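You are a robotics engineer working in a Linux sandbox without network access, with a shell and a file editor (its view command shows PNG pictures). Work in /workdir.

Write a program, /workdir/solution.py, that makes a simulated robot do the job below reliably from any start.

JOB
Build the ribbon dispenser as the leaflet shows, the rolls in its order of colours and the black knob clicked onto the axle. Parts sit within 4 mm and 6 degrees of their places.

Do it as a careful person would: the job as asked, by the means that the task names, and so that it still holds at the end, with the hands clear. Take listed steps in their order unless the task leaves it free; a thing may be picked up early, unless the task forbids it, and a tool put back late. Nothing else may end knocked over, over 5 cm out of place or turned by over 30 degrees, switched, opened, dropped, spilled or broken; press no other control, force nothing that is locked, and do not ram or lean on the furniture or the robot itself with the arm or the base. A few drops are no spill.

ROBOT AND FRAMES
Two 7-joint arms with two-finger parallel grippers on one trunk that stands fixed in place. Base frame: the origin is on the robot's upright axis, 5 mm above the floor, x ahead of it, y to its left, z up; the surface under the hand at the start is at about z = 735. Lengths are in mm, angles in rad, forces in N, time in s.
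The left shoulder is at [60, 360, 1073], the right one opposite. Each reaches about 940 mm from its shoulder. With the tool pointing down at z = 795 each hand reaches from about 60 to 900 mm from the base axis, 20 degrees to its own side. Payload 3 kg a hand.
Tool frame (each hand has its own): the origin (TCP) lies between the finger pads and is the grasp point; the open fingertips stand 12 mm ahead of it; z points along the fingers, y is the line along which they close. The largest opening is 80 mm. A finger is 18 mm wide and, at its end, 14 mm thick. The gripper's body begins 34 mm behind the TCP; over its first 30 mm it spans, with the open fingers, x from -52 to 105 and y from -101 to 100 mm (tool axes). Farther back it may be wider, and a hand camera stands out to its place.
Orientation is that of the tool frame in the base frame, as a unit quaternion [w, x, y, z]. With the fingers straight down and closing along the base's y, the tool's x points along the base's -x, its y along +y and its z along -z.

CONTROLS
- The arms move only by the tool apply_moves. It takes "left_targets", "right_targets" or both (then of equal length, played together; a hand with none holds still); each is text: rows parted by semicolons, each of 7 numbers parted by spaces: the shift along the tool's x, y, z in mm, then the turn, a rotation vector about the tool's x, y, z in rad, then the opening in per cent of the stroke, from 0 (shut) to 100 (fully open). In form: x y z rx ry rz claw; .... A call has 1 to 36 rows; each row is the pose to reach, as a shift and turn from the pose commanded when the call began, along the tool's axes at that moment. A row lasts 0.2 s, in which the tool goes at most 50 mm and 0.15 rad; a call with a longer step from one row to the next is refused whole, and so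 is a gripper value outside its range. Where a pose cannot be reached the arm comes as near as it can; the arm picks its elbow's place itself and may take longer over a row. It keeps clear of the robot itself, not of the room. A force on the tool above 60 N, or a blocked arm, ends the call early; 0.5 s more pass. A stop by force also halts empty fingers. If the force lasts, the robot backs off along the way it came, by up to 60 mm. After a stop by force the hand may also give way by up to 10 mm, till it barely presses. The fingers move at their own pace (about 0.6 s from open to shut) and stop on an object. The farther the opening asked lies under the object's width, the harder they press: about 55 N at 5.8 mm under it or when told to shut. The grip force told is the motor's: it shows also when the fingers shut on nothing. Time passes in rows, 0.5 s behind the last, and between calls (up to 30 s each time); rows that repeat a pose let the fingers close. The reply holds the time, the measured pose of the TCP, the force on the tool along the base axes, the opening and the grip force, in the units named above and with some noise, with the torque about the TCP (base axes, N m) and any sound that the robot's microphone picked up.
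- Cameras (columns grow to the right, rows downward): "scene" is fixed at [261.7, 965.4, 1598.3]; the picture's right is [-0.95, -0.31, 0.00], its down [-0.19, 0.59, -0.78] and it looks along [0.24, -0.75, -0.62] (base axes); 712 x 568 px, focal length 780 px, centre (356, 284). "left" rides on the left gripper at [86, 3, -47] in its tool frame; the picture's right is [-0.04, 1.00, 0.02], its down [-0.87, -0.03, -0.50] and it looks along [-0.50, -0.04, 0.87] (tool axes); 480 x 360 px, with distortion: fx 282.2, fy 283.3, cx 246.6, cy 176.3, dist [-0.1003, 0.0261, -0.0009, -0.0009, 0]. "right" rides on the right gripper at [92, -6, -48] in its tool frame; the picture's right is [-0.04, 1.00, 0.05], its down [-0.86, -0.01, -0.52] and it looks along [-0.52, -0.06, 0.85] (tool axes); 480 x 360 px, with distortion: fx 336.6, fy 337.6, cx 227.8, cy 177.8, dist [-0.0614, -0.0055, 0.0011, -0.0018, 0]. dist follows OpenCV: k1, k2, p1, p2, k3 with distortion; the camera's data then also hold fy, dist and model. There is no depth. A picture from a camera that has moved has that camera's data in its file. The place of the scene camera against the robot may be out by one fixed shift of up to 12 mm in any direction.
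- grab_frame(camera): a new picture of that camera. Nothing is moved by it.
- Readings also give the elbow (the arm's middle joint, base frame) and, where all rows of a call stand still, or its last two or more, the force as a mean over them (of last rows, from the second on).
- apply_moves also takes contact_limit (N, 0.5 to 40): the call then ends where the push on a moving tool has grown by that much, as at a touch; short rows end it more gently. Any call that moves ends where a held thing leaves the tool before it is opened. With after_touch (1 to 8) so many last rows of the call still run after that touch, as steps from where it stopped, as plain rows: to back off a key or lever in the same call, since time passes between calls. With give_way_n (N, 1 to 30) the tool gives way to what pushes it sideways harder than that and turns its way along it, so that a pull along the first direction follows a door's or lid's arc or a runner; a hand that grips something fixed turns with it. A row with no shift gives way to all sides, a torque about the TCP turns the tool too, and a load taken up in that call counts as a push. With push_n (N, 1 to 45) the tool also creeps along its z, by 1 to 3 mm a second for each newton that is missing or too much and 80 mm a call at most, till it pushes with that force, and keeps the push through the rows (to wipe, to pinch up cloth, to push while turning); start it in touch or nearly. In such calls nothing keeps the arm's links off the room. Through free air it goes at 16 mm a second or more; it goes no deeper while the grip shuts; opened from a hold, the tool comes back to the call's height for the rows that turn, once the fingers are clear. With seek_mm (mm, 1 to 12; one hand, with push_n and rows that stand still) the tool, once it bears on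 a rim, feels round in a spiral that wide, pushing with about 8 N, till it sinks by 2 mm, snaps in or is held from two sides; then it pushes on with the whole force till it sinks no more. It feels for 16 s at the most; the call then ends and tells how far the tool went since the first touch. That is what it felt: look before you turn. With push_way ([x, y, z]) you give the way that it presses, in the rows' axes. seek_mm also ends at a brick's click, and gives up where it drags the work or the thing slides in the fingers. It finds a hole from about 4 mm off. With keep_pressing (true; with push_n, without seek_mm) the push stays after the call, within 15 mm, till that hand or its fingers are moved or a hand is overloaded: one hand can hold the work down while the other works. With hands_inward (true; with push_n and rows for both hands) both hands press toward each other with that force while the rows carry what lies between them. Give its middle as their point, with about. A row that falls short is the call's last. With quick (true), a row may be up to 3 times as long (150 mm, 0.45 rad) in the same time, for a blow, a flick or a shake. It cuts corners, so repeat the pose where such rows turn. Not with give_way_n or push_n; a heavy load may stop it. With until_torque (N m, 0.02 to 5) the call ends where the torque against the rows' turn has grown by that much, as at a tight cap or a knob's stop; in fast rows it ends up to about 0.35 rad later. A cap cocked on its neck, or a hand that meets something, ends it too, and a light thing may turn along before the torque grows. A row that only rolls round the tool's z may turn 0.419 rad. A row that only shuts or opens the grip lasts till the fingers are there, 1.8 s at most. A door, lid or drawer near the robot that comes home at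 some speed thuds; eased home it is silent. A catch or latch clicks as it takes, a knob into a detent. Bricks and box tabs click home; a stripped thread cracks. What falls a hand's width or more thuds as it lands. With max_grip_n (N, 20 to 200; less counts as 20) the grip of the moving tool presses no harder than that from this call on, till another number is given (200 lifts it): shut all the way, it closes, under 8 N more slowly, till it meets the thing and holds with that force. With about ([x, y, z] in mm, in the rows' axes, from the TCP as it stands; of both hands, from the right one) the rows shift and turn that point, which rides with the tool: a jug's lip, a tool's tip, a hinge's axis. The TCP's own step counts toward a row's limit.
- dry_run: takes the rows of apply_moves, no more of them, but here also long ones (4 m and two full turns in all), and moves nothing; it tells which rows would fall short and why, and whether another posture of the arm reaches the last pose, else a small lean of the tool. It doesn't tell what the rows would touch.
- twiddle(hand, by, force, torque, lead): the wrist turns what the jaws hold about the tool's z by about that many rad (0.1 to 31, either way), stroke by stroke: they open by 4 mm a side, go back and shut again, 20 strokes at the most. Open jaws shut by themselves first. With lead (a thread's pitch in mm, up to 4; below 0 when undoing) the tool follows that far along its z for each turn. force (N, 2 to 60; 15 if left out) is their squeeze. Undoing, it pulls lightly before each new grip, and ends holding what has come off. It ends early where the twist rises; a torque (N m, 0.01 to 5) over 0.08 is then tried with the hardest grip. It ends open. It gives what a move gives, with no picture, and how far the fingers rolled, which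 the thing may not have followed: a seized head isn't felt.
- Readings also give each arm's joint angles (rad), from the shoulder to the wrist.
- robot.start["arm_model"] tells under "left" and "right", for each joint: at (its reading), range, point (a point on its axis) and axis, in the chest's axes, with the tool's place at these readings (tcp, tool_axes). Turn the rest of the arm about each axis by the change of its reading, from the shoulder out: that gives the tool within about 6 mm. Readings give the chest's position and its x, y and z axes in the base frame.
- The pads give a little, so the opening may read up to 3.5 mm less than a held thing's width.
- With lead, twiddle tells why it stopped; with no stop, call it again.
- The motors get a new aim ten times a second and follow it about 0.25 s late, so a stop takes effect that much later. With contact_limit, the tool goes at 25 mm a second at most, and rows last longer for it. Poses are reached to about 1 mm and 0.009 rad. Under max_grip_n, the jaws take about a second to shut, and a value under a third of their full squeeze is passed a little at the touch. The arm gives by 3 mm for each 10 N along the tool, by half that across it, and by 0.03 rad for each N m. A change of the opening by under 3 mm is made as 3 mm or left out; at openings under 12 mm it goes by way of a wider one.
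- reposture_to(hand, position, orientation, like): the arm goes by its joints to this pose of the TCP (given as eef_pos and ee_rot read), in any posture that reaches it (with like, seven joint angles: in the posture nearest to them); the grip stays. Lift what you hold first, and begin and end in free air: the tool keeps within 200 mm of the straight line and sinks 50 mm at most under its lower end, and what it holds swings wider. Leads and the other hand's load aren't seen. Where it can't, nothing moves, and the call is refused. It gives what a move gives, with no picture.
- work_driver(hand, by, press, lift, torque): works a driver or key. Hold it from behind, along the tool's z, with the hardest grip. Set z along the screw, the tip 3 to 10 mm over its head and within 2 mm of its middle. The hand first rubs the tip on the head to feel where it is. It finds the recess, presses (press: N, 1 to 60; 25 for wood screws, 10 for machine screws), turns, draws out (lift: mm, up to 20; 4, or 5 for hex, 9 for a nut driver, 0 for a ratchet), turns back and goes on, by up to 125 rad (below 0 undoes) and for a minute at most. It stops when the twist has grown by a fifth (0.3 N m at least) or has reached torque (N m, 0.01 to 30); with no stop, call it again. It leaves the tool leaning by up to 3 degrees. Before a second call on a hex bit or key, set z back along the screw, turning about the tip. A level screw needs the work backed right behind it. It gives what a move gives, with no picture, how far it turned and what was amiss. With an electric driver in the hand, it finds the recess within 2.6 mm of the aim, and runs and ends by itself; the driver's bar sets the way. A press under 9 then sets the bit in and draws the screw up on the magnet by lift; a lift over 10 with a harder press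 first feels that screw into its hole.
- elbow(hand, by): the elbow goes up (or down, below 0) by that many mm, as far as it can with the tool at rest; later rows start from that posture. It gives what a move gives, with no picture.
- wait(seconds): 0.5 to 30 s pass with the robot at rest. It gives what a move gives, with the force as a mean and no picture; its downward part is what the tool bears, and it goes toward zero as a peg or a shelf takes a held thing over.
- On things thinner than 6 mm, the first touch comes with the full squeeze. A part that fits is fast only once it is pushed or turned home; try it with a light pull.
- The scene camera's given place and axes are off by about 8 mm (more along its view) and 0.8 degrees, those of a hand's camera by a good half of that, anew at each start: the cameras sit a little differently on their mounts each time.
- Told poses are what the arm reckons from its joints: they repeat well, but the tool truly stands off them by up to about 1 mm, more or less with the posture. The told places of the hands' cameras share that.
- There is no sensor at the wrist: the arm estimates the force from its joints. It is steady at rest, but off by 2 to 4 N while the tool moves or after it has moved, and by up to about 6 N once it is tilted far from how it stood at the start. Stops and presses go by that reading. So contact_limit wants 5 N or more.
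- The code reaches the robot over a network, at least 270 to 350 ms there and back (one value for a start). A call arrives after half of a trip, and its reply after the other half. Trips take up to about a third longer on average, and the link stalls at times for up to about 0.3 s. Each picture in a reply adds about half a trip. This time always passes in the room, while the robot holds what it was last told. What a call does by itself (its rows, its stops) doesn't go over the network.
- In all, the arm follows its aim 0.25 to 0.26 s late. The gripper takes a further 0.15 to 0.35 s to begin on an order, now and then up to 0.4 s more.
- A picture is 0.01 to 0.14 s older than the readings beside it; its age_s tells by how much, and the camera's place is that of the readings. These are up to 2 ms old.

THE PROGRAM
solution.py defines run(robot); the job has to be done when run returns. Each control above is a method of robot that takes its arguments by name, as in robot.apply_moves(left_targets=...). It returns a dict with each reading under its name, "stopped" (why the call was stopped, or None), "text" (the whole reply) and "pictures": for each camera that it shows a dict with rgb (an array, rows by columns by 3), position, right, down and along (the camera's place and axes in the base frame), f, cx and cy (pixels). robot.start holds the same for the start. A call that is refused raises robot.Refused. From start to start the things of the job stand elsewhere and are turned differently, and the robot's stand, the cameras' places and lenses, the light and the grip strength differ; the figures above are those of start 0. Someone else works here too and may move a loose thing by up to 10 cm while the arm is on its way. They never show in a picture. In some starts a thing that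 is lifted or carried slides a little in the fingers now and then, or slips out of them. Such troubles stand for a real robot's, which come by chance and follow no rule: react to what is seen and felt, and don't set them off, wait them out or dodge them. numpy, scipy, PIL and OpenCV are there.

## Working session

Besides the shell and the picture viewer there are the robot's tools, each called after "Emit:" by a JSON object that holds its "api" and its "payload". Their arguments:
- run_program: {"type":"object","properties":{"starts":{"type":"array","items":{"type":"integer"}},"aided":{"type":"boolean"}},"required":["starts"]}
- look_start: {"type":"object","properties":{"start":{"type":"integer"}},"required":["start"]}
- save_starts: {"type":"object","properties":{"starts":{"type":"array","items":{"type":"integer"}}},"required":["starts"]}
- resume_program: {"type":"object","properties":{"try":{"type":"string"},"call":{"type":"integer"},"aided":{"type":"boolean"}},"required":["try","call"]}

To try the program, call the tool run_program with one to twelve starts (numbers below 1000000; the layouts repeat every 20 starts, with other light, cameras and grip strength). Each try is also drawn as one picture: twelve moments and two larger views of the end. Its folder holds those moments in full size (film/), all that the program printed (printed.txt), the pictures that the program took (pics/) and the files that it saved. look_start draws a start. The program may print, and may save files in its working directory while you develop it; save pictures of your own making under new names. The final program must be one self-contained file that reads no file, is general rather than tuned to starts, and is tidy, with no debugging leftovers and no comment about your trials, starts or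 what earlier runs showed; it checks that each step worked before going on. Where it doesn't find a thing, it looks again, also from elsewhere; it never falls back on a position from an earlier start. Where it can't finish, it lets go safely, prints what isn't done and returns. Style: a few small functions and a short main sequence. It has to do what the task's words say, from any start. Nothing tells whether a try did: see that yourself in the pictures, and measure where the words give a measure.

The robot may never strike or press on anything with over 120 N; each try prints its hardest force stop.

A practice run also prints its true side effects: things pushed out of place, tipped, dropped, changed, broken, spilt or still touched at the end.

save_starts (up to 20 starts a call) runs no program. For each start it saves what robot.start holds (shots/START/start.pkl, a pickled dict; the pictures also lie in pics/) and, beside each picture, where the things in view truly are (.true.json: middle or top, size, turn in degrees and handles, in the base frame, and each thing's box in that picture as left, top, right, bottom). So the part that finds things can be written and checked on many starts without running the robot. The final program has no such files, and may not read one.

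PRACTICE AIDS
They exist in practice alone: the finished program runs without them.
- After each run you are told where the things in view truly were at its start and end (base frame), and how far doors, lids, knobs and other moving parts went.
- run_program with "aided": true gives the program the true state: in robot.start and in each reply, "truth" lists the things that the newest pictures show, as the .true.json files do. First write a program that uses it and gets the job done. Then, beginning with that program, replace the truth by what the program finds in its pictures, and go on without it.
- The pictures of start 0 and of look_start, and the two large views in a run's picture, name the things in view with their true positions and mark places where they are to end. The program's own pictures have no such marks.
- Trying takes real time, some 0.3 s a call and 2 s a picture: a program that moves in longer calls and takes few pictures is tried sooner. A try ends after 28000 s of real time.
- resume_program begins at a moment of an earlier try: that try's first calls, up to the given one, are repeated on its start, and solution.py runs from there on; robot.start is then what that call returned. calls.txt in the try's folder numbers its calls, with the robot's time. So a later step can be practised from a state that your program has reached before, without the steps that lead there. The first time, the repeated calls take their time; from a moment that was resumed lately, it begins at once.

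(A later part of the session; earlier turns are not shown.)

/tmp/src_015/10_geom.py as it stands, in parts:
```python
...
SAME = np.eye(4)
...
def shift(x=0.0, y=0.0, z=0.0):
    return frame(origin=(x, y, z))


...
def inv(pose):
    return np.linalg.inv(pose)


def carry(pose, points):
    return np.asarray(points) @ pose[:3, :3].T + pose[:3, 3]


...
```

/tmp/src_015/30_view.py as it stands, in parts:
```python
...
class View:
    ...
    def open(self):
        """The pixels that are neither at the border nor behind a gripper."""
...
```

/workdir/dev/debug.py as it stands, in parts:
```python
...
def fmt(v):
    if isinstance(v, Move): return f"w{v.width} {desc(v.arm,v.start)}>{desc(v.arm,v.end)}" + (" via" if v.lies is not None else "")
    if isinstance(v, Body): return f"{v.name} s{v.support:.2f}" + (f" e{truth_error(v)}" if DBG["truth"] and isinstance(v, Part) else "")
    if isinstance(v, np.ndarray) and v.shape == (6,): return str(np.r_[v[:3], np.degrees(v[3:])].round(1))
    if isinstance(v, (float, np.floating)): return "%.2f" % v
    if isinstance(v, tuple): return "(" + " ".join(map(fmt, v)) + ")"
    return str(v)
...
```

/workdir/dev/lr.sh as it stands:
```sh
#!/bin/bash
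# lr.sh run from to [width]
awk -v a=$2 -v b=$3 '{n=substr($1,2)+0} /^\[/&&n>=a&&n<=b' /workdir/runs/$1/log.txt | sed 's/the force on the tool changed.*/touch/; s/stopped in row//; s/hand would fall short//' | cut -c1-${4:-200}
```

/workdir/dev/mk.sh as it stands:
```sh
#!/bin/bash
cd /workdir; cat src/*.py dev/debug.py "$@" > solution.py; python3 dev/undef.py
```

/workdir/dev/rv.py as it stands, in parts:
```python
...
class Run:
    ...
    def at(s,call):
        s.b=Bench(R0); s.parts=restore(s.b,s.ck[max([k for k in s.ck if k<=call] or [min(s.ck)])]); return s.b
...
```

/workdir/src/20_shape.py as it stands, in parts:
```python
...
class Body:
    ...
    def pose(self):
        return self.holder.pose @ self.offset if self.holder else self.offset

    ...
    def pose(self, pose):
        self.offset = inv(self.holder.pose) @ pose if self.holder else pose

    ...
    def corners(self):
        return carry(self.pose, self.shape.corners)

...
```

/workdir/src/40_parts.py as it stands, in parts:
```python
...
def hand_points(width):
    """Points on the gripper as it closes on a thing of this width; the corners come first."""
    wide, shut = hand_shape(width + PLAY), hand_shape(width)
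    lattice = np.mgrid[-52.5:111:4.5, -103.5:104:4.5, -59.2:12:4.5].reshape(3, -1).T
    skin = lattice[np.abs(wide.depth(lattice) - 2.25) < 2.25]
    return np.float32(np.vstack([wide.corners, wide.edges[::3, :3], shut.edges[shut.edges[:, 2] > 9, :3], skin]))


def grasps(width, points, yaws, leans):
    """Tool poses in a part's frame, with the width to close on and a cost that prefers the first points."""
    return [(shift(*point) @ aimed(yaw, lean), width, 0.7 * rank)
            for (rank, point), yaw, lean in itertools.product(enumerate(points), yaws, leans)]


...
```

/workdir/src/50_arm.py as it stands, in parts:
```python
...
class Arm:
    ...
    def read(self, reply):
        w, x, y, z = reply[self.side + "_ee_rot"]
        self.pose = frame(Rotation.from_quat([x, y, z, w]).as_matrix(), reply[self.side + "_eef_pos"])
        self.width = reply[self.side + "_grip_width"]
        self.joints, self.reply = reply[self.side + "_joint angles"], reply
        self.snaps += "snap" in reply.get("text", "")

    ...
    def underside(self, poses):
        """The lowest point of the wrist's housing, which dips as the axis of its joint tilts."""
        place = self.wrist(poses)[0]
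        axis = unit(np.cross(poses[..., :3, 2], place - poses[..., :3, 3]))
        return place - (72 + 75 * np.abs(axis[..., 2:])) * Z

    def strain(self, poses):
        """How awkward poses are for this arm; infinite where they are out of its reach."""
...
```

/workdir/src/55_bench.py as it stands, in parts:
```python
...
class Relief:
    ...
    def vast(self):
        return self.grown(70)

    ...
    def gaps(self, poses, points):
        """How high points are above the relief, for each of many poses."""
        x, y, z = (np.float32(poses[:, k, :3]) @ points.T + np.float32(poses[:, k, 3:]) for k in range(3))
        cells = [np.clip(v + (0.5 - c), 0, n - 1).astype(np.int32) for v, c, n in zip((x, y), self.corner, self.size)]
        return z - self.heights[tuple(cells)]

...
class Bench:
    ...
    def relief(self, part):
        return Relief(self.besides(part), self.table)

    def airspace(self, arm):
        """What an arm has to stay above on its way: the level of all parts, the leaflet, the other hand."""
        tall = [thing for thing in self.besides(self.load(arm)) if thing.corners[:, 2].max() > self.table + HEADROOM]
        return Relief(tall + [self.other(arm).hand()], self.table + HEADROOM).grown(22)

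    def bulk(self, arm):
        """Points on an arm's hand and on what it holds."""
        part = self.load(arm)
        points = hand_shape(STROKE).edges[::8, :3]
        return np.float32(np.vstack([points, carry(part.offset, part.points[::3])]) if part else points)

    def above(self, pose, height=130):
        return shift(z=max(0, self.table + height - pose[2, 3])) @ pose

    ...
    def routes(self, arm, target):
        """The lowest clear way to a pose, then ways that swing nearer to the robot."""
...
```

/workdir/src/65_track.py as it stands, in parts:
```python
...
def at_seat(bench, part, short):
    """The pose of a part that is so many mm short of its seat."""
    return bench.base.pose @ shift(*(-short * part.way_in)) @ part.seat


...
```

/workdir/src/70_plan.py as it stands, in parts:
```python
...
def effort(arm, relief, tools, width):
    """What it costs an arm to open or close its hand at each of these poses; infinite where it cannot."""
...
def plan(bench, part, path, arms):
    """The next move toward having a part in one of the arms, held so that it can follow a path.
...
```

```bash
cd /workdir && for r in 018_start0 018_start3 018_start4 018_start6 018_start7 018_start14; do echo "== $r"; awk '/plan .* cheek/{p=1} /plan .* roll/{p=0} p&&(/\] in /||/touch/||/check .*cheek/||/plan/)' runs/$r/log.txt | sed "s/{'contact_limit': 11}//; s/  */ /g" | cut -c1-130 | head -24; done
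```

```text
== 018_start0
[129 306s] plan left cheek w9 r(665,-319,794 y-16 l-0 d523 r-65)>r(590,69,797 y-180 l-0 d598 r96)
[147 351s] move: stopped in row 23 (right hand): touch; r[ 1.6 -0.5 0.7 0.05 0.32 -0.09][592. 68. 809.]
[149 351s] in [ 0.3 -0.7 11.6 -0.2 0. 0.8] base s0.88 e[-0.1 0.9 -0.1] [ 1.6 2. -0. 0. -0. -0.8]
[153 366s] move: stopped in row 2 (right hand): touch; r[ 1.1 0.2 1.1 -0.08 0.21 -0.03][597. 66. 809.]
[155 366s] in [-0.4 2.4 11.6 0.1 0. 0.5] base s0.90 e[ 0. 1.1 -0.1] [ 1.9 1.2 -0. 0. -0. -0.7]
[161 380s] in [-1.1 0.2 11.7 0.1 0. 0.3] base s0.88 e[ 0.1 0. -0.1] [ 2. 0.1 0. 0. 0. -0.2]
[164 393s] move: stopped in row 22 (right hand): touch; r[ 1.6 0. 1.2 0.13 0.23 -0.05][599. 60. 817.]
[166 393s] in [ 3.4 4.4 19.6 -0.7 0. 0. ] base s0.91 e[-0.1 -0.1 -0.1] [ 0.1 -0.2 0. 0. 0. -0. ]
[172 406s] in [ 0.2 -2.5 3.2 5.1 -0.1 0.5] base s0.88 e[-0.7 0.4 -0.1] [-0.4 1.4 -0. 0. -0. -0.7]
[183 430s] check left cheek s0.57 e[0.3 0.6 0.1] 0.91 [ 0.1 0.2 0.2 -0.1 0. -0. ] [0.94, 0.84, 0.81, 0.66, 0.59, 0.49, 0.47]
[186 440s] plan right cheek w9 r(646,-391,794 y-16 l0 d504 r-58)>r(591,-94,797 y-2 l-0 d511 r-74)
[206 482s] in [-0.3 0.9 0.6 0.1 0.2 -0.2] base s0.95 e[-0.7 -0.6 -0. ] [-1.7 0.7 0. 0. -0. 0.2]
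[215 500s] check right cheek s0.60 e[0.6 0.3 0.2] 0.91 [-0.3 -0. 0.4 -0. -0.1 -0.6] [1.0, 0.92, 0.93, 0.91, 0.65, 0.52, 0.51]
== 018_start3
[127 282s] plan left cheek w10 r(758,-306,797 y-4 l-0 d616 r-54)>r(542,114,800 y-195 l-0 d592 r76)
[145 325s] move: stopped in row 22 (right hand): touch; r[-0.3 1.6 1.9 -0.23 -0.02 0.04][545. 111. 812.]
[147 325s] in [ 0.7 0.8 12. -1.2 0.2 0.6] base s0.91 e[-0.4 0.3 1.2] [ 1.6 1.8 -0. 0. -0. -0.9]
[153 339s] in [ 0.3 -0.8 1. 1.2 0.1 0.7] base s0.94 e[-0.6 0.3 1.2] [ 1.6 2.3 -0. 0. -0. -0.9]
[164 361s] check left cheek s0.50 e[ 0.3 -0.3 0.5] 0.84 [ 0.1 0. 0. -0. -0.2 0.5] [0.98, 0.88, 0.87, 0.68, 0.5, 0.47, 0.42]
[167 370s] plan right cheek w57 r(765,-225,796 y86 l-0 d634 r30)>r(498,-58,800 y73 l0 d449 r-6)
[184 410s] move: stopped in row 21 (right hand): touch; r[-0.6 -0.4 3. -0.15 0.33 0.17][503. -58. 813.]
[186 410s] in [-0.6 1.8 12.8 -2.4 0.2 -0.7] base s0.92 e[-0.2 0.4 1.2] [-1.2 1.6 -0. 0. 0. 0.8]
[189 422s] move: stopped in row 23 (right hand): touch; r[ 0.1 1.2 0.9 -0.14 0.11 -0.05][504. -57. 814.]
[191 422s] in [-1.2 0.5 13.9 0.3 0. -0.7] base s0.86 e[-0.2 -0.3 1.2] [-1. 1.9 -0. 0. 0. 0.8]
[195 435s] move: stopped in row 3 (right hand): touch; r[ 0.1 0. -1. -0.19 0.17 0.15][500. -55. 805.]
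[197 435s] in [-1.2 -3.6 5.2 6.2 -0.2 -0.1] base s0.90 e[-0.1 0.1 1.2] [-0.8 1. -0. 0. 0. 0.5]
[200 447s] move: stopped in row 21 (right hand): touch; r[ 1.3 -0.1 -0.6 -0.15 0.15 0.03][506. -57. 814.]
[202 447s] in [-0.7 2.4 14.2 4. -0.4 0.3] base s0.87 e[-0.2 0.1 1.1] [ 0.1 -0.2 -0. 0. 0. -0.1]
[205 455s] move: stopped in row 8 (right hand): touch; r[-0.1 0.1 0.5 -0.14 -0.01 0.11][500. -53. 818.]
[207 455s] in [-1.9 -4.8 17.4 3.8 -0.8 0.2] base s0.87 e[0.2 0.1 1.1] [-1.1 0.2 -0. 0. 0. 0.1]
[210 464s] move: stopped in row 11 (right hand): touch; r[ 0. -0.3 5.2 -0.29 -0.01 0.1 ][501. -55. 814.]
[212 464s] in [-0.7 -2.7 13.9 3.6 -0.5 0.6] base s0.88 e[-0.2 0.1 1.1] [ 0.1 -0.4 -0. 0. 0. -0.2]
[216 477s] move: stopped in row 3 (right hand): touch; r[ 0.3 0.6 1.4 -0.11 0.09 0.11][504. -53. 810.]
[218 477s] in [-2.4 -0.2 10. 5.6 -0.6 0.3] base s0.93 e[ 0.2 -0.1 1.1] [-0.9 0.2 -0. 0. -0. -0. ]
[234 509s] plan right cheek w57 r(451,-380,1101 y-0 l5 d402 r-43)>r(506,-56,800 y75 l-0 d456 r-4)
[247 536s] in [-1.3 -0.1 0.1 0.1 -0. -0.2] base s0.93 e[0.2 0.2 1.1] [-0.5 1. -0. 0. 0. 0.5]
[256 555s] check right cheek s0.59 e[-0.2 0.3 0.8] 0.88 [-0.1 0. 0.3 -0.1 -0.3 -0.3] [0.93, 0.89, 0.88, 0.86, 0.57, 0.51, 0.51]
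== 018_start4
[131 299s] plan left cheek w9 r(861,-470,808 y-7 l-15 d675 r-44)>r(658,-1,812 y-5 l-15 d574 r-90)
[151 341s] in [ 0.2 0.2 0.4 -0.1 -0.1 0. ] base s0.94 e[0.1 0.5 0.5] [ 0.8 1.2 0. 0. -0. -0.2]
[160 358s] check left cheek s0.59 e[-0.1 -0.6 -0.3] 0.88 [-0.1 -0.2 0.4 0.1 -0. 0.2] [0.94, 0.86, 0.86, 0.83, 0.61, 0.45, 0.51]
[162 366s] plan right cheek w9 r(870,-398,808 y-7 l-15 d678 r-51)>r(644,-159,812 y-5 l-15 d491 r-76)
[179 403s] move: stopped in row 10 (right hand): touch; r[-1. -2.7 0.6 0.35 -0.02 0.06][ 648. -158. 826.]
[181 403s] in [-0.4 0.9 14.4 -5.7 -0. -0.1] base s0.95 e[ 0.2 -0.2 0.5] [-1.5 -0. 0. 0. 0. 0.2]
[184 414s] move: stopped in row 23 (right hand): touch; r[-0.1 -2. 2.2 0.24 0.14 -0.01][ 649. -157. 824.]
[186 414s] in [-0.2 -0. 12.1 -0.1 -0.1 -1.2] base s0.79 e[-0.2 -0.5 0.5] [-1.1 2.5 0. -0. 0. 1.2]
[192 428s] in [-0. -0.7 11.6 0.3 -0. -0.1] base s0.96 e[-0. -0.3 0.5] [-2.2 0. 0. 0. 0. 0.2]
[198 442s] in [-0.2 1.3 11. 1.2 0.2 -0. ] base s0.95 e[ 0.2 -0.7 0.5] [-0.6 0.1 0. 0. 0. 0.1]
[201 454s] move: stopped in row 18 (right hand): touch; r[ 0.1 -1.7 1.5 0.2 -0.01 0.12][ 654. -150. 831.]
[203 454s] in [-4.4 3.5 19.4 -1.9 0.2 0.1] base s0.93 e[ 0.2 -0.8 0.5] [0.1 0.1 0. 0. 0. 0. ]
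[207 467s] move: stopped in row 2 (right hand): touch; r[-1.2 -2.9 3.6 0.29 -0.09 0.05][ 647. -154. 821.]
[209 467s] in [ 0.2 -0.7 9.4 4.4 0.1 -0.2] base s0.94 e[ 0.2 -0.5 0.5] [-0.4 -0. 0. 0. 0. 0.1]
[212 477s] move: stopped in row 10 (right hand): touch; r[-0.1 -3.1 3.2 0.26 0.09 0.08][ 652. -150. 831.]
[214 477s] in [-3.8 1.5 19.4 -1.9 0.3 0.3] base s0.94 e[ 0.2 -0.5 0.5] [-0. -0.1 0. 0. 0. -0. ]
[230 508s] plan right cheek w9 r(450,-380,1100 y0 l5 d401 r-42)>r(650,-154,811 y-3 l-15 d497 r-74)
[243 535s] in [-0.1 0.1 1.1 0.2 -0. -0.3] base s0.97 e[-0.1 -0.2 -0.1] [-2.2 0.6 0. 0. -0. 0.5]
[252 553s] check right cheek s0.53 e[ 0.4 -0.6 -0.8] 0.93 [-0.2 0. 0.4 0.1 -0.1 -0.2] [0.93, 0.83, 0.82, 0.81, 0.5, 0.44, 0.44]
== 018_start6
[151 343s] plan left cheek w9 r(673,-211,797 y0 l-0 d547 r-59)>r(600,79,800 y-180 l-0 d611 r96)
[172 389s] in [-0.4 0.3 0.3 -0.3 0.1 0.1] base s0.89 e[ 0.1 -0.6 0.2] [ 1.8 0.8 0. 0. -0. -0.1]
[183 412s] check left cheek s0.51 e[ 0.6 0.2 -0.3] 0.86 [ 0. 0.1 0.1 0. 0. -0. ] [0.86, 0.76, 0.76, 0.74, 0.53, 0.45, 0.42]
[186 423s] plan right cheek w52 r(673,-286,797 y89 l0 d534 r38)>r(600,-82,800 y90 l0 d524 r18)
[206 465s] in [ 0.2 0.3 0.4 -0.2 0.2 -0.3] base s0.92 e[-0.5 -1. 0.2] [-2.3 0.8 -0. 0. -0. 0.3]
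[215 485s] check right cheek s0.58 e[ 0.6 -0.7 -0.2] 0.94 [-0. -0.1 0.2 -0.1 -0.3 -0.4] [0.96, 0.87, 0.87, 0.85, 0.63, 0.57, 0.49]
== 018_start7
[131 304s] plan left cheek w9 r(809,-302,801 y-4 l-0 d667 r-53)>r(596,79,805 y10 l0 d608 r-74)
[151 347s] in [ 0.5 0.6 -0. -0. -0.3 -0.1] base s0.85 e[-0.3 0. 0.1] [ 0.9 0.6 -0. 0. -0. -0.1]
[160 365s] check left cheek s0.57 e[-0.7 -0.2 -0.5] 0.87 [ 0.4 -0.2 0.2 -0. -0.1 0.1] [0.92, 0.84, 0.82, 0.57, 0.53, 0.49]
[163 377s] plan right cheek w52 r(805,-378,801 y86 l0 d661 r42)>r(624,-78,805 y-260 l0 d546 r28)
[183 420s] in [-0. 0.5 -0. -0.1 0.1 -0.2] base s0.87 e[-0.8 -1.5 0.1] [-1.7 0.7 -0. 0. 0. 0.2]
[192 440s] check right cheek s0.53 e[-0.1 -0.2 -0.5] 0.90 [-0.1 0. 0.2 -0.1 -0. -0.2] [0.98, 0.88, 0.87, 0.53, 0.48, 0.45]
== 018_start14
[130 304s] plan left cheek w10 r(862,-460,805 y1 l-15 d676 r-35)>r(647,45,809 y-5 l-15 d592 r-93)
[150 347s] in [ 0.1 0.3 0.5 -0.2 -0. 0.1] base s0.88 e[0.1 0.4 0.2] [ 0.8 1. -0. 0. -0. -0.3]
[159 365s] check left cheek s0.52 e[ 0.3 -0.3 -0.2] 0.88 [-0.1 0. 0.2 -0.1 0.1 0.2] [0.96, 0.87, 0.87, 0.85, 0.64, 0.45, 0.43]
[162 378s] plan right cheek w10 r(863,-382,806 y1 l-15 d671 r-42)>r(633,-125,809 y-5 l-15 d494 r-79)
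[182 421s] in [ 0.2 0.5 0.7 0.1 -0.1 -0.3] base s0.96 e[-0.7 -0.4 0.2] [-1.8 0.8 0. 0. 0. 0.2]
[191 438s] check right cheek s0.53 e[ 0.3 -0.9 -0.2] 0.88 [-0.3 -0.1 0.2 -0.1 -0.3 -0.1] [0.89, 0.8, 0.8, 0.77, 0.54, 0.47, 0.45]
```

```bash
cd /workdir && cat dev/rv.py dev/res.py; sed -n 108,114p runs/018_start6/calls.txt | cut -c1-300; dev/lr.sh 018_start3 425 540 200 | grep -v "follow b"
```

```text
exec(open('/workdir/dev/common.py').read())
import json
class R0: start=pickle.load(open('/workdir/shots/0/start.pkl','rb'))
_d=open('/workdir/dev/debug.py').read(); exec(_d[_d.index('def restore'):_d.index('_run0 = run')]); exec(_d[_d.index('def desc'):_d.index('def log')])
def log(*a): print(*map(fmt,a))
class Run:
    def __init__(s,name,call=None):
        s.dir=f'/workdir/runs/{name}'; s.ck,s.shots=pickle.load(open(s.dir+'/ck.pkl','rb'))[:2]
        s.files=[f for f in sorted(glob.glob(s.dir+'/pics/*.png'),key=lambda f:int(f.split('/')[-1].split('_')[0])) if '/000_' not in f]
        s.at(call or min(s.ck))
    def at(s,call):
        s.b=Bench(R0); s.parts=restore(s.b,s.ck[max([k for k in s.ck if k<=call] or [min(s.ck)])]); return s.b
    def views(s,a,b=None):
        out=[]
        for (c,side,hs,*_),f in zip(s.shots,s.files):
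            if a<=c<=(b or a):
                assert side in f
                pic=json.load(open(f[:-4]+'.json')); pic['rgb']=cv2.imread(f)[...,::-1]
                v=View(pic,getattr(s.b,side).camera,[Body(hand_shape(round(w),3),p) for p,w in (hs[::-1] if side=='right' else hs)]); v.rgb,v.call,v.side,v.hs=pic['rgb'],c,side,hs; out.append(v)
        return out
def crop(v,bodies,others,half=30,sc=6,at=None):
    im=draw(v,bodies,sc,others)[::-1,::-1]; raw=draw(v,[],sc)[::-1,::-1]
    c=(v.project(bodies[0].pose[:3,3] if at is None else at)*sc).astype(int); h=half*sc
    cut=lambda m: cv2.getRectSubPix(np.ascontiguousarray(m),(2*h,2*h),(float(c[0]),float(c[1])))[::-1,::-1]
    g=lambda m: np.uint8(255*(m/255.)**0.6)
    return g(cut(im))
exec(_d[_d.index('def truth_error'):_d.index('def overlay')]); DBG=dict(truth=[])
def moment(r,call):
    st=[s for s in r.shots if s[0]<=call][-1]; r.b=b=Bench(R0); r.parts=restore(b,st[4]); DBG['truth']=st[3]
    for a,(p,w) in zip(b.arms,st[2]): a.pose,a.width=p,w
    return b,r.parts
# res.py rundir call : build a solution that restores the state at that checkpoint
import sys,pickle,base64,os
ck=pickle.load(open(f'/workdir/runs/{sys.argv[1]}/ck.pkl','rb'))[0]; st=ck[int(sys.argv[2])]
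open('/tmp/res_tail.py','w').write(f'''
import base64
_ST = pickle.loads(base64.b64decode({base64.b64encode(pickle.dumps(st))!r}))
survey = lambda bench: restore(bench, _ST)
DBG["calls"] = {sys.argv[2]}
_run = run
def run(robot):
    robot.start["pictures"] = {{s: dict(right=X, down=Y, along=Z, position=X) for s in ("left", "right")}}
    _run(robot)
''')
os.system('/workdir/dev/mk.sh '+' '.join(sys.argv[3:4])+' /tmp/res_tail.py')
108 250.9 s apply_moves
109 251.4 s grab_frame
110 253.9 s apply_moves
111 256.7 s apply_moves
112 257.9 s apply_moves
113 259.3 s apply_moves
114 262.0 s apply_moves
[430 902s]    follow axle s0.80 e[-0.6  0.3 -0.2] 0.73 [-14.4   1.3 -13.8   1.9   8.5   0.8]
[430 902s] grip axle s0.80 e[-0.6  0.3 -0.2] [-0. -0.  0. -0.  0.  0.] 1 6.80
[439 919s] find axle s0.75 e[ 0.1 -2.3  6.5] True 25 0.45 [ 571.1 -103.3  744.5] [ 1.    0.02 -0.01]
[439 919s] plan axle w22 r(671,-101,746 y-179 l-25 d673 r118)>r(500,-83,771 y75 l-25 d400 r19)
[442 927s]    follow axle s0.71 e[ 1.4 -2.2  6.5] 0.71 [ 1.5  3.2  0.  -0.  -0.  -1.8]
[442 927s] pick axle s0.71 e[ 1.4 -2.2  6.5] (1.33 0.01)
[450 942s]    follow axle s0.14 e[-3.2 -0.1  6.9] 0 [  20.4   -2.1 -102.2    0.7  -41.1    1.1]
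[450 942s] grip axle s0.14 e[-3.2 -0.1  6.9] [-0. -0.  0.  0.  0.  0.] 1 21.40
[458 957s] sight base s0.88 e[ 0.5 -0.8  1.1] [ 0.8  0.4 -0.   0.   0.  -0. ]
[458 957s]    follow axle s0.51 e[-3.  -0.7  6.1] 0.65 [-1.5  8.  -8.9  2.5 -3.9 -3.5]
[458 957s] grip axle s0.51 e[ 5.2 -1.2 -2.7] [-1.5  8.  -8.9 -0.  -3.9 -3.5] 3 21.40
[458 957s] TROUBLE the axle has slid in the fingers
[470 983s] find base s0.83 e[ 0.4 -0.   0.8] True 25 0.25 [529.3  28.9 731.6] [-0.25 -0.97 -0.  ]
[473 992s] checkpoint
[473 992s] plan axle w21 r(450,-380,1100 y0 l5 d401 r-42)>r(498,-85,773 y79 l-29 d395 r27)
[476 996s]    follow axle s0.15 e[ 8.3  7.7 41.7] 0.61 [ 14.5  -5.1 -37.   -0.8 -19.9   3. ]
[476 996s] grip axle s0.15 e[-0.2 -5.1  4.7] [ 14.5  -5.1 -37.    0.  -19.9   3. ] 1 21.40
[482 1008s]    follow axle s0.34 e[ 8.4  8.7 41.7] 0.73 [  9.5  -4.6 -42.5   0.3 -24.5   2.5]
[482 1008s] grip2 axle s0.34 e[ 1.5  0.5 -0.8] [  9.5  -4.6 -42.5   0.  -24.5   2.5]
[482 1008s] TROUBLE no way was found to take the axle
[501 1050s] find base s0.80 e[ 0.3 -0.   1.1] True 25 0.25 [529.2  28.9 731.8] [-0.25 -0.97 -0.  ]
[530 1092s] find axle s0.83 e[0.1 0.  0.4] True 25 0.61 [693.1  22.  739.4] [-0.21 -0.98  0.04]
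[536 1104s] find axle s0.87 e[ 0.5  0.2 -0.7] True 25 0.61 [693.5  22.2 738.3] [-0.21 -0.98  0.04]
[538 1111s] checkpoint
[538 1111s] plan axle w22 r(673,-76,746 y78 l-23 d566 r26)>r(500,-83,773 y75 l-25 d399 r19)
```

```bash
cd /workdir && ls runs/018_start3/f43* runs/018_start3/f44* runs/018_start4/f346*; python3 -c "
import cv2,glob,numpy as np
a=cv2.imread('runs/018_start3/f439_find_axle.jpg'); b=cv2.imread(glob.glob('runs/018_start4/f346*')[0]); c=cv2.imread(glob.glob('runs/018_start7/f309*')[0])
cv2.imwrite('/tmp/o.png',np.vstack([a,np.hstack([b,c])]))"; dev/lr.sh 018_start0 355 400 170 | grep -v "follow b"
```

```text
runs/018_start3/f430_follow_axle.jpg
runs/018_start3/f439_find_axle.jpg
runs/018_start3/f442_follow_axle.jpg
runs/018_start4/f346_follow_blue_roll.jpg
[355 802s] checkpoint
[355 802s] plan purple roll w46 l(639,201,768 y-91 l16 d539 r-20)>l(597,46,772 y-92 l17 d573 r-7)
[358 807s]    follow purple roll s1.24 e[0.  1.1 1.7] 1.14 [-0.5 -4.8  0.  -0.   0.  -0.1]
[358 807s] pick purple roll s1.24 e[0.  1.1 1.7] (4.29 0.03)
[365 821s]    follow purple roll s1.21 e[0.3 1.2 2.2] 1.11 [ 0.1  0.4 -1.2  1.7  0.6  0.1]
[365 821s] grip purple roll s1.21 e[0.3 1.2 2.2] [-0.1  0.1 -0.1 -0.   0.  -0. ] 1 44.80
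[367 826s] sight base s0.84 e[-0.1  0.2 -0.1] [ 0.2  0.3 -0.   0.  -0.   0.1]
[367 826s]    follow purple roll s0.40 e[0.2 0.8 2.3] 0.57 [  8.7   0.5  -9.4   1.7 -29.4  -0.5]
[367 826s] grip purple roll s0.40 e[ 0.4 -7.9 -7.1] [  8.7   0.5  -9.4   0.  -29.4  -0.5] 1 44.80
[367 826s]    follow purple roll s0.40 e[0.2 0.8 2.3] 0.57 [  8.7   0.5  -9.4   1.7 -29.4  -0.5]
[367 826s] grip2 purple roll s0.40 e[ 0.4 -7.9 -7.1] [  8.7   0.5  -9.4   0.  -29.4  -0.5]
[367 826s] TROUBLE the purple roll has slid in the fingers
[378 847s] find base s0.88 e[-0.2  0.1 -0.1] True 25 0.32 [595.2 -14.2 735.1] [-0.03 -1.    0.  ]
[381 857s] checkpoint
[381 857s] plan purple roll w45 l(450,381,1100 y-0 l5 d401 r42)>l(521,1,774 y-180 l46 d439 r-54) via
[385 871s]    follow purple roll s0.42 e[ -3.5  -0.6 -10.7] 1.11 [  3.5   0.5  11.3   1.1 -29.7   0.6]
[385 871s] grip purple roll s0.42 e[ 0.1 -0.   0.6] [  3.5   0.5  11.3  -0.  -29.7   0.6] 1 44.80
[385 871s]    follow purple roll s0.42 e[ -3.5  -0.6 -10.7] 1.11 [  3.5   0.5  11.3   1.1 -29.7   0.6]
[385 871s] grip2 purple roll s0.42 e[ 0.1 -0.   0.6] [  3.5   0.5  11.3   0.  -29.7   0.6]
[385 871s] plan purple roll w45 l(520,1,866 y0 l-13 d462 r91)>l(597,46,774 y-92 l17 d572 r-7)
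[388 878s]    follow purple roll s1.21 e[0.2 0.5 0.8] 1.11 [-0.1  0.6  0.1  0.9  0.2  0.1]
[388 878s] grip purple roll s1.21 e[0.2 0.5 0.8] [-0.   0.1  0.  -0.   0.  -0. ] 1 44.80
[390 883s] sight base s0.83 e[-0.   0.1 -0.1] [-0.1  0.2 -0.   0.  -0.   0.1]
[390 883s]    follow purple roll s0.34 e[ 0.5  0.7 -0.1] 0.77 [  5.8   1.3  -0.    1.2 -39.7  -0. ]
[390 883s] grip purple roll s0.34 e[ 1.6 -5.1 -0.1] [  5.8   1.3  -0.   -0.  -39.7  -0. ] 1 44.80
[390 883s]    follow purple roll s0.34 e[ 0.5  0.7 -0.1] 0.77 [  5.8   1.3  -0.    1.2 -39.7  -0. ]
[390 883s] grip2 purple roll s0.34 e[ 1.6 -5.1 -0.1] [  5.8   1.3  -0.   -0.  -39.7  -0. ]
[390 883s] TROUBLE the purple roll has slid in the fingers
[397 898s]    move: {'contact_limit': 11}  3 (left hand): touch;  l[ 1.1   0.8   3.7  -0.13 -0.03 -0.03][694.  31. 763.]Traceback (most recent call last):
  File "<string>", line 4, in <module>
    cv2.imwrite('/tmp/o.png',np.vstack([a,np.hstack([b,c])]))
                             ~~~~~~~~~^^^^^^^^^^^^^^^^^^^^^^
    return _nx.concatenate(arrs, 0, dtype=dtype, casting=casting)
           ~~~~~~~~~~~~~~~^^^^^^^^^^^^^^^^^^^^^^^^^^^^^^^^^^^^^^^
ValueError: all the input array dimensions except for the concatenation axis must match exactly, but along dimension 1, the array at index 0 has size 768 and the array at index 1 has size 1536
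```

View /tmp/o.png

```text
The path /tmp/o.png does not exist. Please provide a valid path.
```

```bash
cd /workdir && python3 -c "
import cv2,glob,numpy as np
g=lambda p: cv2.imread(sorted(glob.glob(p))[-1])
a=g('runs/018_start3/f439_find_axle.jpg'); b=g('runs/018_start4/f346*'); c=g('runs/018_start7/f309*'); d=g('runs/018_start0/f390*roll*')
print(a.shape)
cv2.imwrite('/tmp/o.png',np.vstack([np.hstack([a,d]),np.hstack([b,c])]))"; dev/lr.sh 018_start3 405 440 200 | grep -v "follow b"
```

```text
(576, 768, 3)
[405 853s]    follow purple roll s0.61 e[0.7 1.  2.1] 0.96 [ 1.8 -0.  -2.7  2.3 -2.  -0.9]
[405 853s] grip purple roll s0.61 e[ 0.2 -0.8 -0.5] [ 1.8 -0.  -2.7 -0.  -2.  -0.9] 1 50.20
[405 853s]    follow purple roll s0.61 e[0.7 1.  2.1] 0.96 [ 1.8 -0.  -2.7  2.3 -2.  -0.9]
[405 853s] grip2 purple roll s0.61 e[ 0.2 -0.8 -0.5] [ 1.8 -0.  -2.7 -0.  -2.  -0.9]
[407 857s] sight base s0.82 e[0.1 0.2 1.1] [-0.2 -0.2 -0.  -0.  -0.  -0.1]
[407 857s]    follow purple roll s0.82 e[-0.1 -0.6 -0.6] 0.62 [ 8.7 -0.1 -4.5 -1.1 -7.1 -1.1]
[407 857s] grip purple roll s0.82 e[-0.1 -0.6 -0.6] [ 0.  0. -0.  0. -0. -0.] 1 50.20
[408 860s]    at [-1.3 -0.3 30.9  0.3  0.1  0.3]
[410 863s] in [ 0.6 -0.2 -1.1  0.3  0.1  0.2] base s0.90 e[ 0.5 -0.   1.1] [ 0.1  0.4 -0.   0.  -0.   0.1]
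[418 875s] check purple roll s0.40 e[ 0.2  0.2 -0. ] 0.88 [ 0.2  0.1  0.1  0.   0.1 -0. ] [0.93, 0.83, 0.85, 0.82, 0.47, 0.33]
[420 882s] checkpoint
[420 882s] plan axle w8 r(651,-274,751 y-249 l-2 d523 r59)>r(580,-100,749 y0 l-0 d507 r-72) via
[423 888s]    follow axle s0.60 e[-0.7 -1.  -0.4] 0 [-1.   0.2  0.4  0.   0.  -0.1]
[423 888s] pick axle s0.60 e[-0.7 -1.  -0.4] (0.86 0.07)
[430 902s]    follow axle s0.80 e[-0.6  0.3 -0.2] 0.73 [-14.4   1.3 -13.8   1.9   8.5   0.8]
[430 902s] grip axle s0.80 e[-0.6  0.3 -0.2] [-0. -0.  0. -0.  0.  0.] 1 6.80
[439 919s] find axle s0.75 e[ 0.1 -2.3  6.5] True 25 0.45 [ 571.1 -103.3  744.5] [ 1.    0.02 -0.01]
[439 919s] plan axle w22 r(671,-101,746 y-179 l-25 d673 r118)>r(500,-83,771 y75 l-25 d400 r19)
```

View /tmp/o.png

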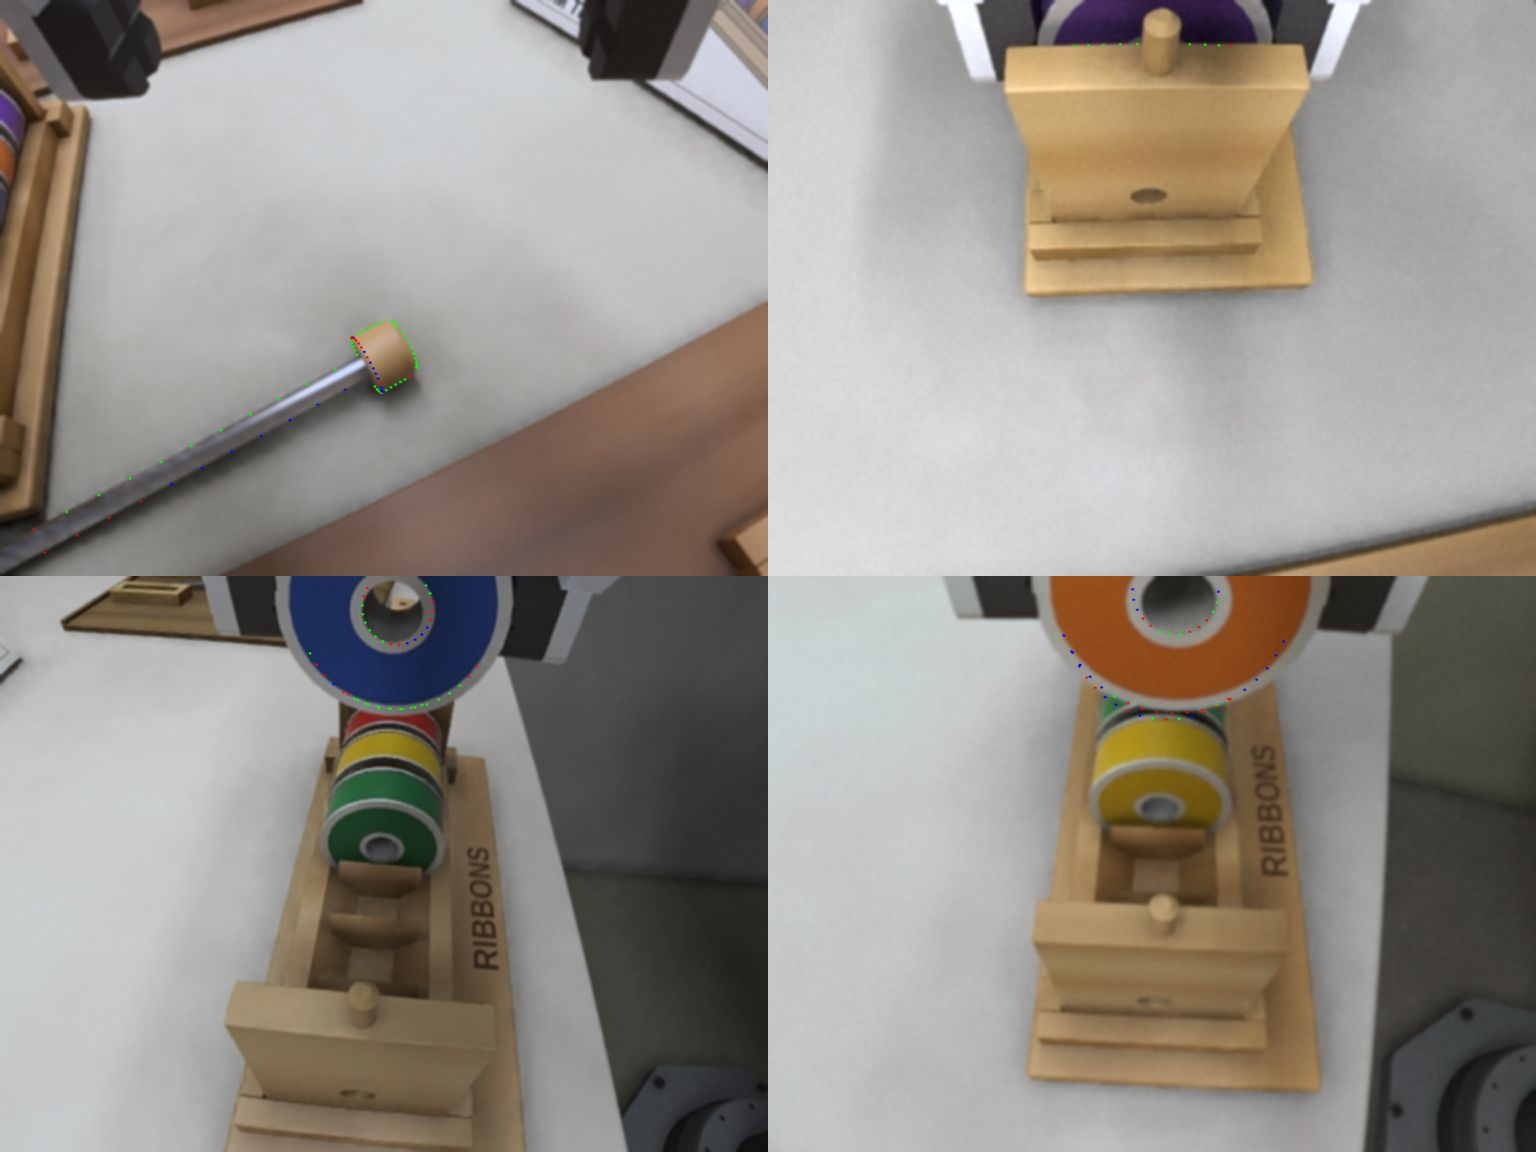

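```bash
cd /workdir && cat dev/common.py dev/ed.py; cat > /tmp/b.py <<'E'
exec(open('/workdir/dev/rv.py').read())
r=Run('018_start0'); b=r.at(593); p=r.parts[10]; rel=b.relief(p)
print(inv(b.boards[1].pose)@p.pose, b.scale)
for g,w,c in p.grasps[::3]:
    T=p.pose@np.array(p.twins)@g
    T=T[T[:,2,2]<0]
    print(g[:3,3], b.right.strain(T), rel.gaps(T,hand_points(w)).min(1), rel.vast.gaps(SAME[None], b.right.underside(T))[0], effort(b.right,rel,at_seat(b,p,0)@np.array(p.twins)@g,w))
E
python3 /tmp/b.py; python3 - <<'E'
import cv2,numpy as np,glob
ims=[cv2.imread(f'/workdir/shots/{s}/pics/000_right.png') for s in (0,1,2,3,5,8)]
cv2.imwrite('/tmp/o.png',np.vstack([np.hstack(ims[:3]),np.hstack(ims[3:])]))
E
```

```text
import glob,pickle,time,sys,os
os.environ['OMP_NUM_THREADS']='1'; os.environ['OPENBLAS_NUM_THREADS']='1'
for f in sorted(glob.glob('/workdir/src/*.py')): exec(compile(open(f).read(),f,'exec'))
cv2.setNumThreads(1)
np.set_printoptions(precision=2,suppress=True,linewidth=200)
def load(path):
    sh,tr=pickle.load(open(path+'/shots.pkl','rb'))
    cams={'left':Camera(None),'right':Camera(None)}; vs=[]
    for tag,side,pic,hs in sh:
        if side=='right': hs=hs[::-1]
        v=View(pic,cams[side],[Body(hand_shape(round(w),3),p) for p,w in hs]); v.tag,v.side,v.rgb=tag,side,pic['rgb']; vs.append(v)
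    return vs,tr,cams
def draw(v,bodies,sc=2,others=()):
    im=cv2.resize(np.ascontiguousarray(v.rgb[...,::-1]),None,fx=sc,fy=sc,interpolation=cv2.INTER_CUBIC)
    v.sway=getattr(v,'last_sway',v.sway)
    for b in bodies:
        P,_,m,w=sight(b,v,{*bodies,*others}-{b},2)
        if len(P):
          for p,e,w1 in zip(v.project(P),m,w): cv2.circle(im,tuple((((p+.5)*sc-.5)*8).astype(int)),5,(255,0,0) if w1<.3 else (0,255,0) if abs(e)<.8 else (0,0,255),-1,cv2.LINE_AA,3)
    v.sway=np.zeros(6)
    return np.ascontiguousarray(im[::-1,::-1])
def tile(ims,nc,path):
    ims=list(ims)
    while len(ims)%nc: ims.append(ims[0]*0)
    cv2.imwrite(path,np.vstack([np.hstack(ims[i:i+nc]) for i in range(0,len(ims),nc)]))
def RUN(s): return f'/workdir/runs/00{8+(int(s)>9)}_start{s}'
def loadc(s):
    path=RUN(s); vs,tr,cams=load(path); sc,bp,er=pickle.load(open(path+'/cal.pkl','rb'))
    for k in cams: cams[k].error=er[k]
    return vs,tr,sc,bp

def sub(p,a,b,c=1):
    p=__import__('glob').glob(f'/workdir/src/{p}*')[0] if '/' not in p else p
    s=open(p).read(); assert s.count(a)>=1,(p,a); open(p,'w').write(s.replace(a,b) if c==0 else s.replace(a,b,c))
def cut(p,a,b,new):
    p=__import__('glob').glob(f'/workdir/src/{p}*')[0] if '/' not in p else p
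    s=open(p).read(); i=s.index(a); j=s.index(b,i+1) if b else len(s); open(p,'w').write(s[:i]+new+s[j:])
[[   1.      0.01   -0.     73.69]
 [  -0.01    0.92   -0.38 -115.49]
 [  -0.      0.38    0.92   12.91]
 [   0.      0.      0.      1.  ]] 0.9239187369725222
[0.   0.   2.77] [4.11 1.29] [-10.91 -10.91] [94.38 94.38] [inf  0. inf inf]
[-23.1    0.     2.77] [ inf 1.45] [-10.87 -10.95] [93.28 95.92] [inf  0. inf inf]
[23.1   0.    2.77] [4.   1.08] [-10.95 -10.87] [95.92 93.28] [inf  0. inf inf]
[-50.82   0.     2.77] [ inf 1.57] [-10.83  -6.08] [92.47 98.37] [inf  0. inf inf]
[50.82  0.    2.77] [3.78 0.77] [ -6.08 -10.83] [98.37 92.47] [inf  0. inf inf]
[-81.3    0.     2.77] [ inf 1.63] [-10.77  -6.13] [ 92.09 101.81] [inf inf inf inf]
[81.3   0.    2.77] [3.44 0.35] [ -6.13 -10.77] [101.81  92.09] [inf inf inf inf]
[0.   0.   5.54] [4.21 1.38] [-8.35 -8.35] [96.93 96.93] [inf  0. inf inf]
[-23.1    0.     5.54] [ inf 1.54] [-8.29 -7.81] [95.83 98.47] [inf  0. inf inf]
[23.1   0.    5.54] [4.09 1.18] [-7.81 -8.29] [98.47 95.83] [inf  0. inf inf]
[-50.82   0.     5.54] [ inf 1.67] [-8.26 -3.52] [ 95.02 100.92] [inf  0. inf inf]
[50.82  0.    5.54] [3.87 0.86] [-3.52 -8.26] [100.92  95.02] [inf  0. inf inf]
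[-81.3    0.     5.54] [ inf 1.72] [-8.19 -3.57] [ 94.65 104.37] [inf inf inf inf]
[81.3   0.    5.54] [3.54 0.43] [-3.57 -8.19] [104.37  94.65] [inf inf inf inf]
[0.   0.   8.32] [4.3  1.48] [-5.21 -5.21] [99.47 99.47] [inf  0. inf inf]
[-23.1    0.     8.32] [ inf 1.64] [-5.16 -5.25] [ 98.37 101.01] [inf  0. inf inf]
[23.1   0.    8.32] [4.19 1.27] [-5.25 -5.17] [101.01  98.37] [inf  0. inf inf]
[-50.82   0.     8.32] [ inf 1.76] [-5.13 -0.96] [ 97.57 103.47] [inf  0. inf inf]
[50.82  0.    8.32] [3.97 0.95] [-0.96 -5.13] [103.47  97.57] [inf  0. inf inf]
[-81.3    0.     8.32] [ inf 1.82] [-5.08 -1.01] [ 97.21 106.93] [inf  1. inf inf]
[81.3   0.    8.32] [3.63 0.52] [-1.01 -5.08] [106.93  97.21] [inf  1. inf inf]
```

View /tmp/o.png

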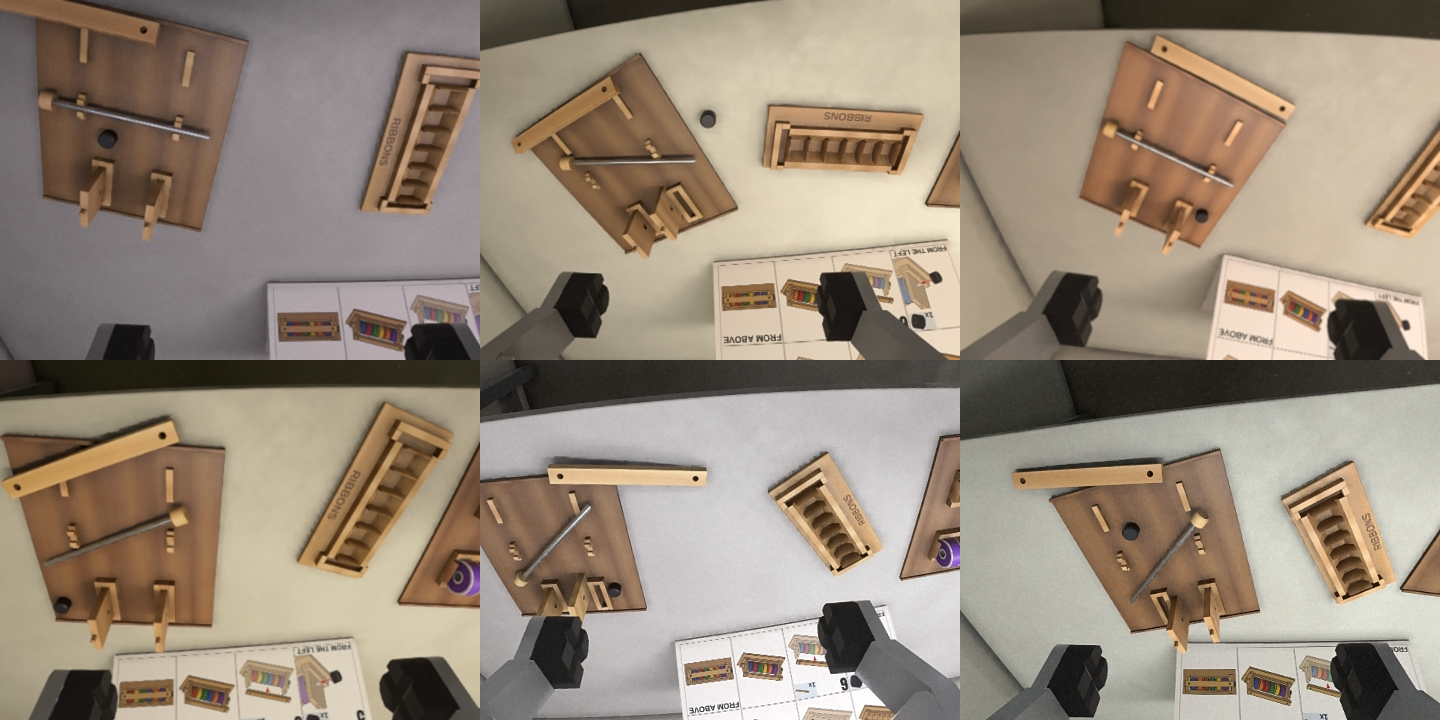

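```bash
cd /workdir && sed -n 457,464p runs/018_start14/calls.txt; cat > /tmp/b.py <<'E'
exec(open('/workdir/dev/rv.py').read())
r=Run('018_start14'); b=r.at(483); p=r.parts[9]
for a in b.arms: a.pose=a.aim
print(b.right.pose, b.leaflet.corners.min(0), b.leaflet.corners.max(0))
m=plan(b,p,[at_seat(b,p,k) for k in (22,2)],[b.left]); print(fmt(m))
t=b.above(shift(z=55)@m.start); A=b.airspace(b.left); K=b.bulk(b.left)
g=A.gaps(t[None],K)[0]; print(g.min(), carry(t,K[g.argmin()]), K[g.argmin()])
print(len(list(b.routes(b.left,t))))
E
python3 /tmp/b.py
```

```text
457 1017.6 s dry_run
458 1020.8 s apply_moves
459 1021.2 s grab_frame
460 1026.6 s apply_moves
461 1029.4 s reposture_to
462 1030.7 s apply_moves
463 1031.9 s apply_moves
464 1033.2 s apply_moves
[[  -1.      0.     -0.09  450.  ]
 [   0.      1.      0.   -380.  ]
 [   0.09    0.     -1.   1100.  ]
 [   0.      0.      0.      1.  ]] [ 971.23 -313.97  744.71] [1135.87  111.71 1003.9 ]
w22 l(618,-246,756 y-58 l-25 d678 r29)>l(651,68,783 y-95 l-25 d556 r-43)
-272.3313 [ 500.54 -256.2   935.55] [  22. -105.  -80.]
0
```

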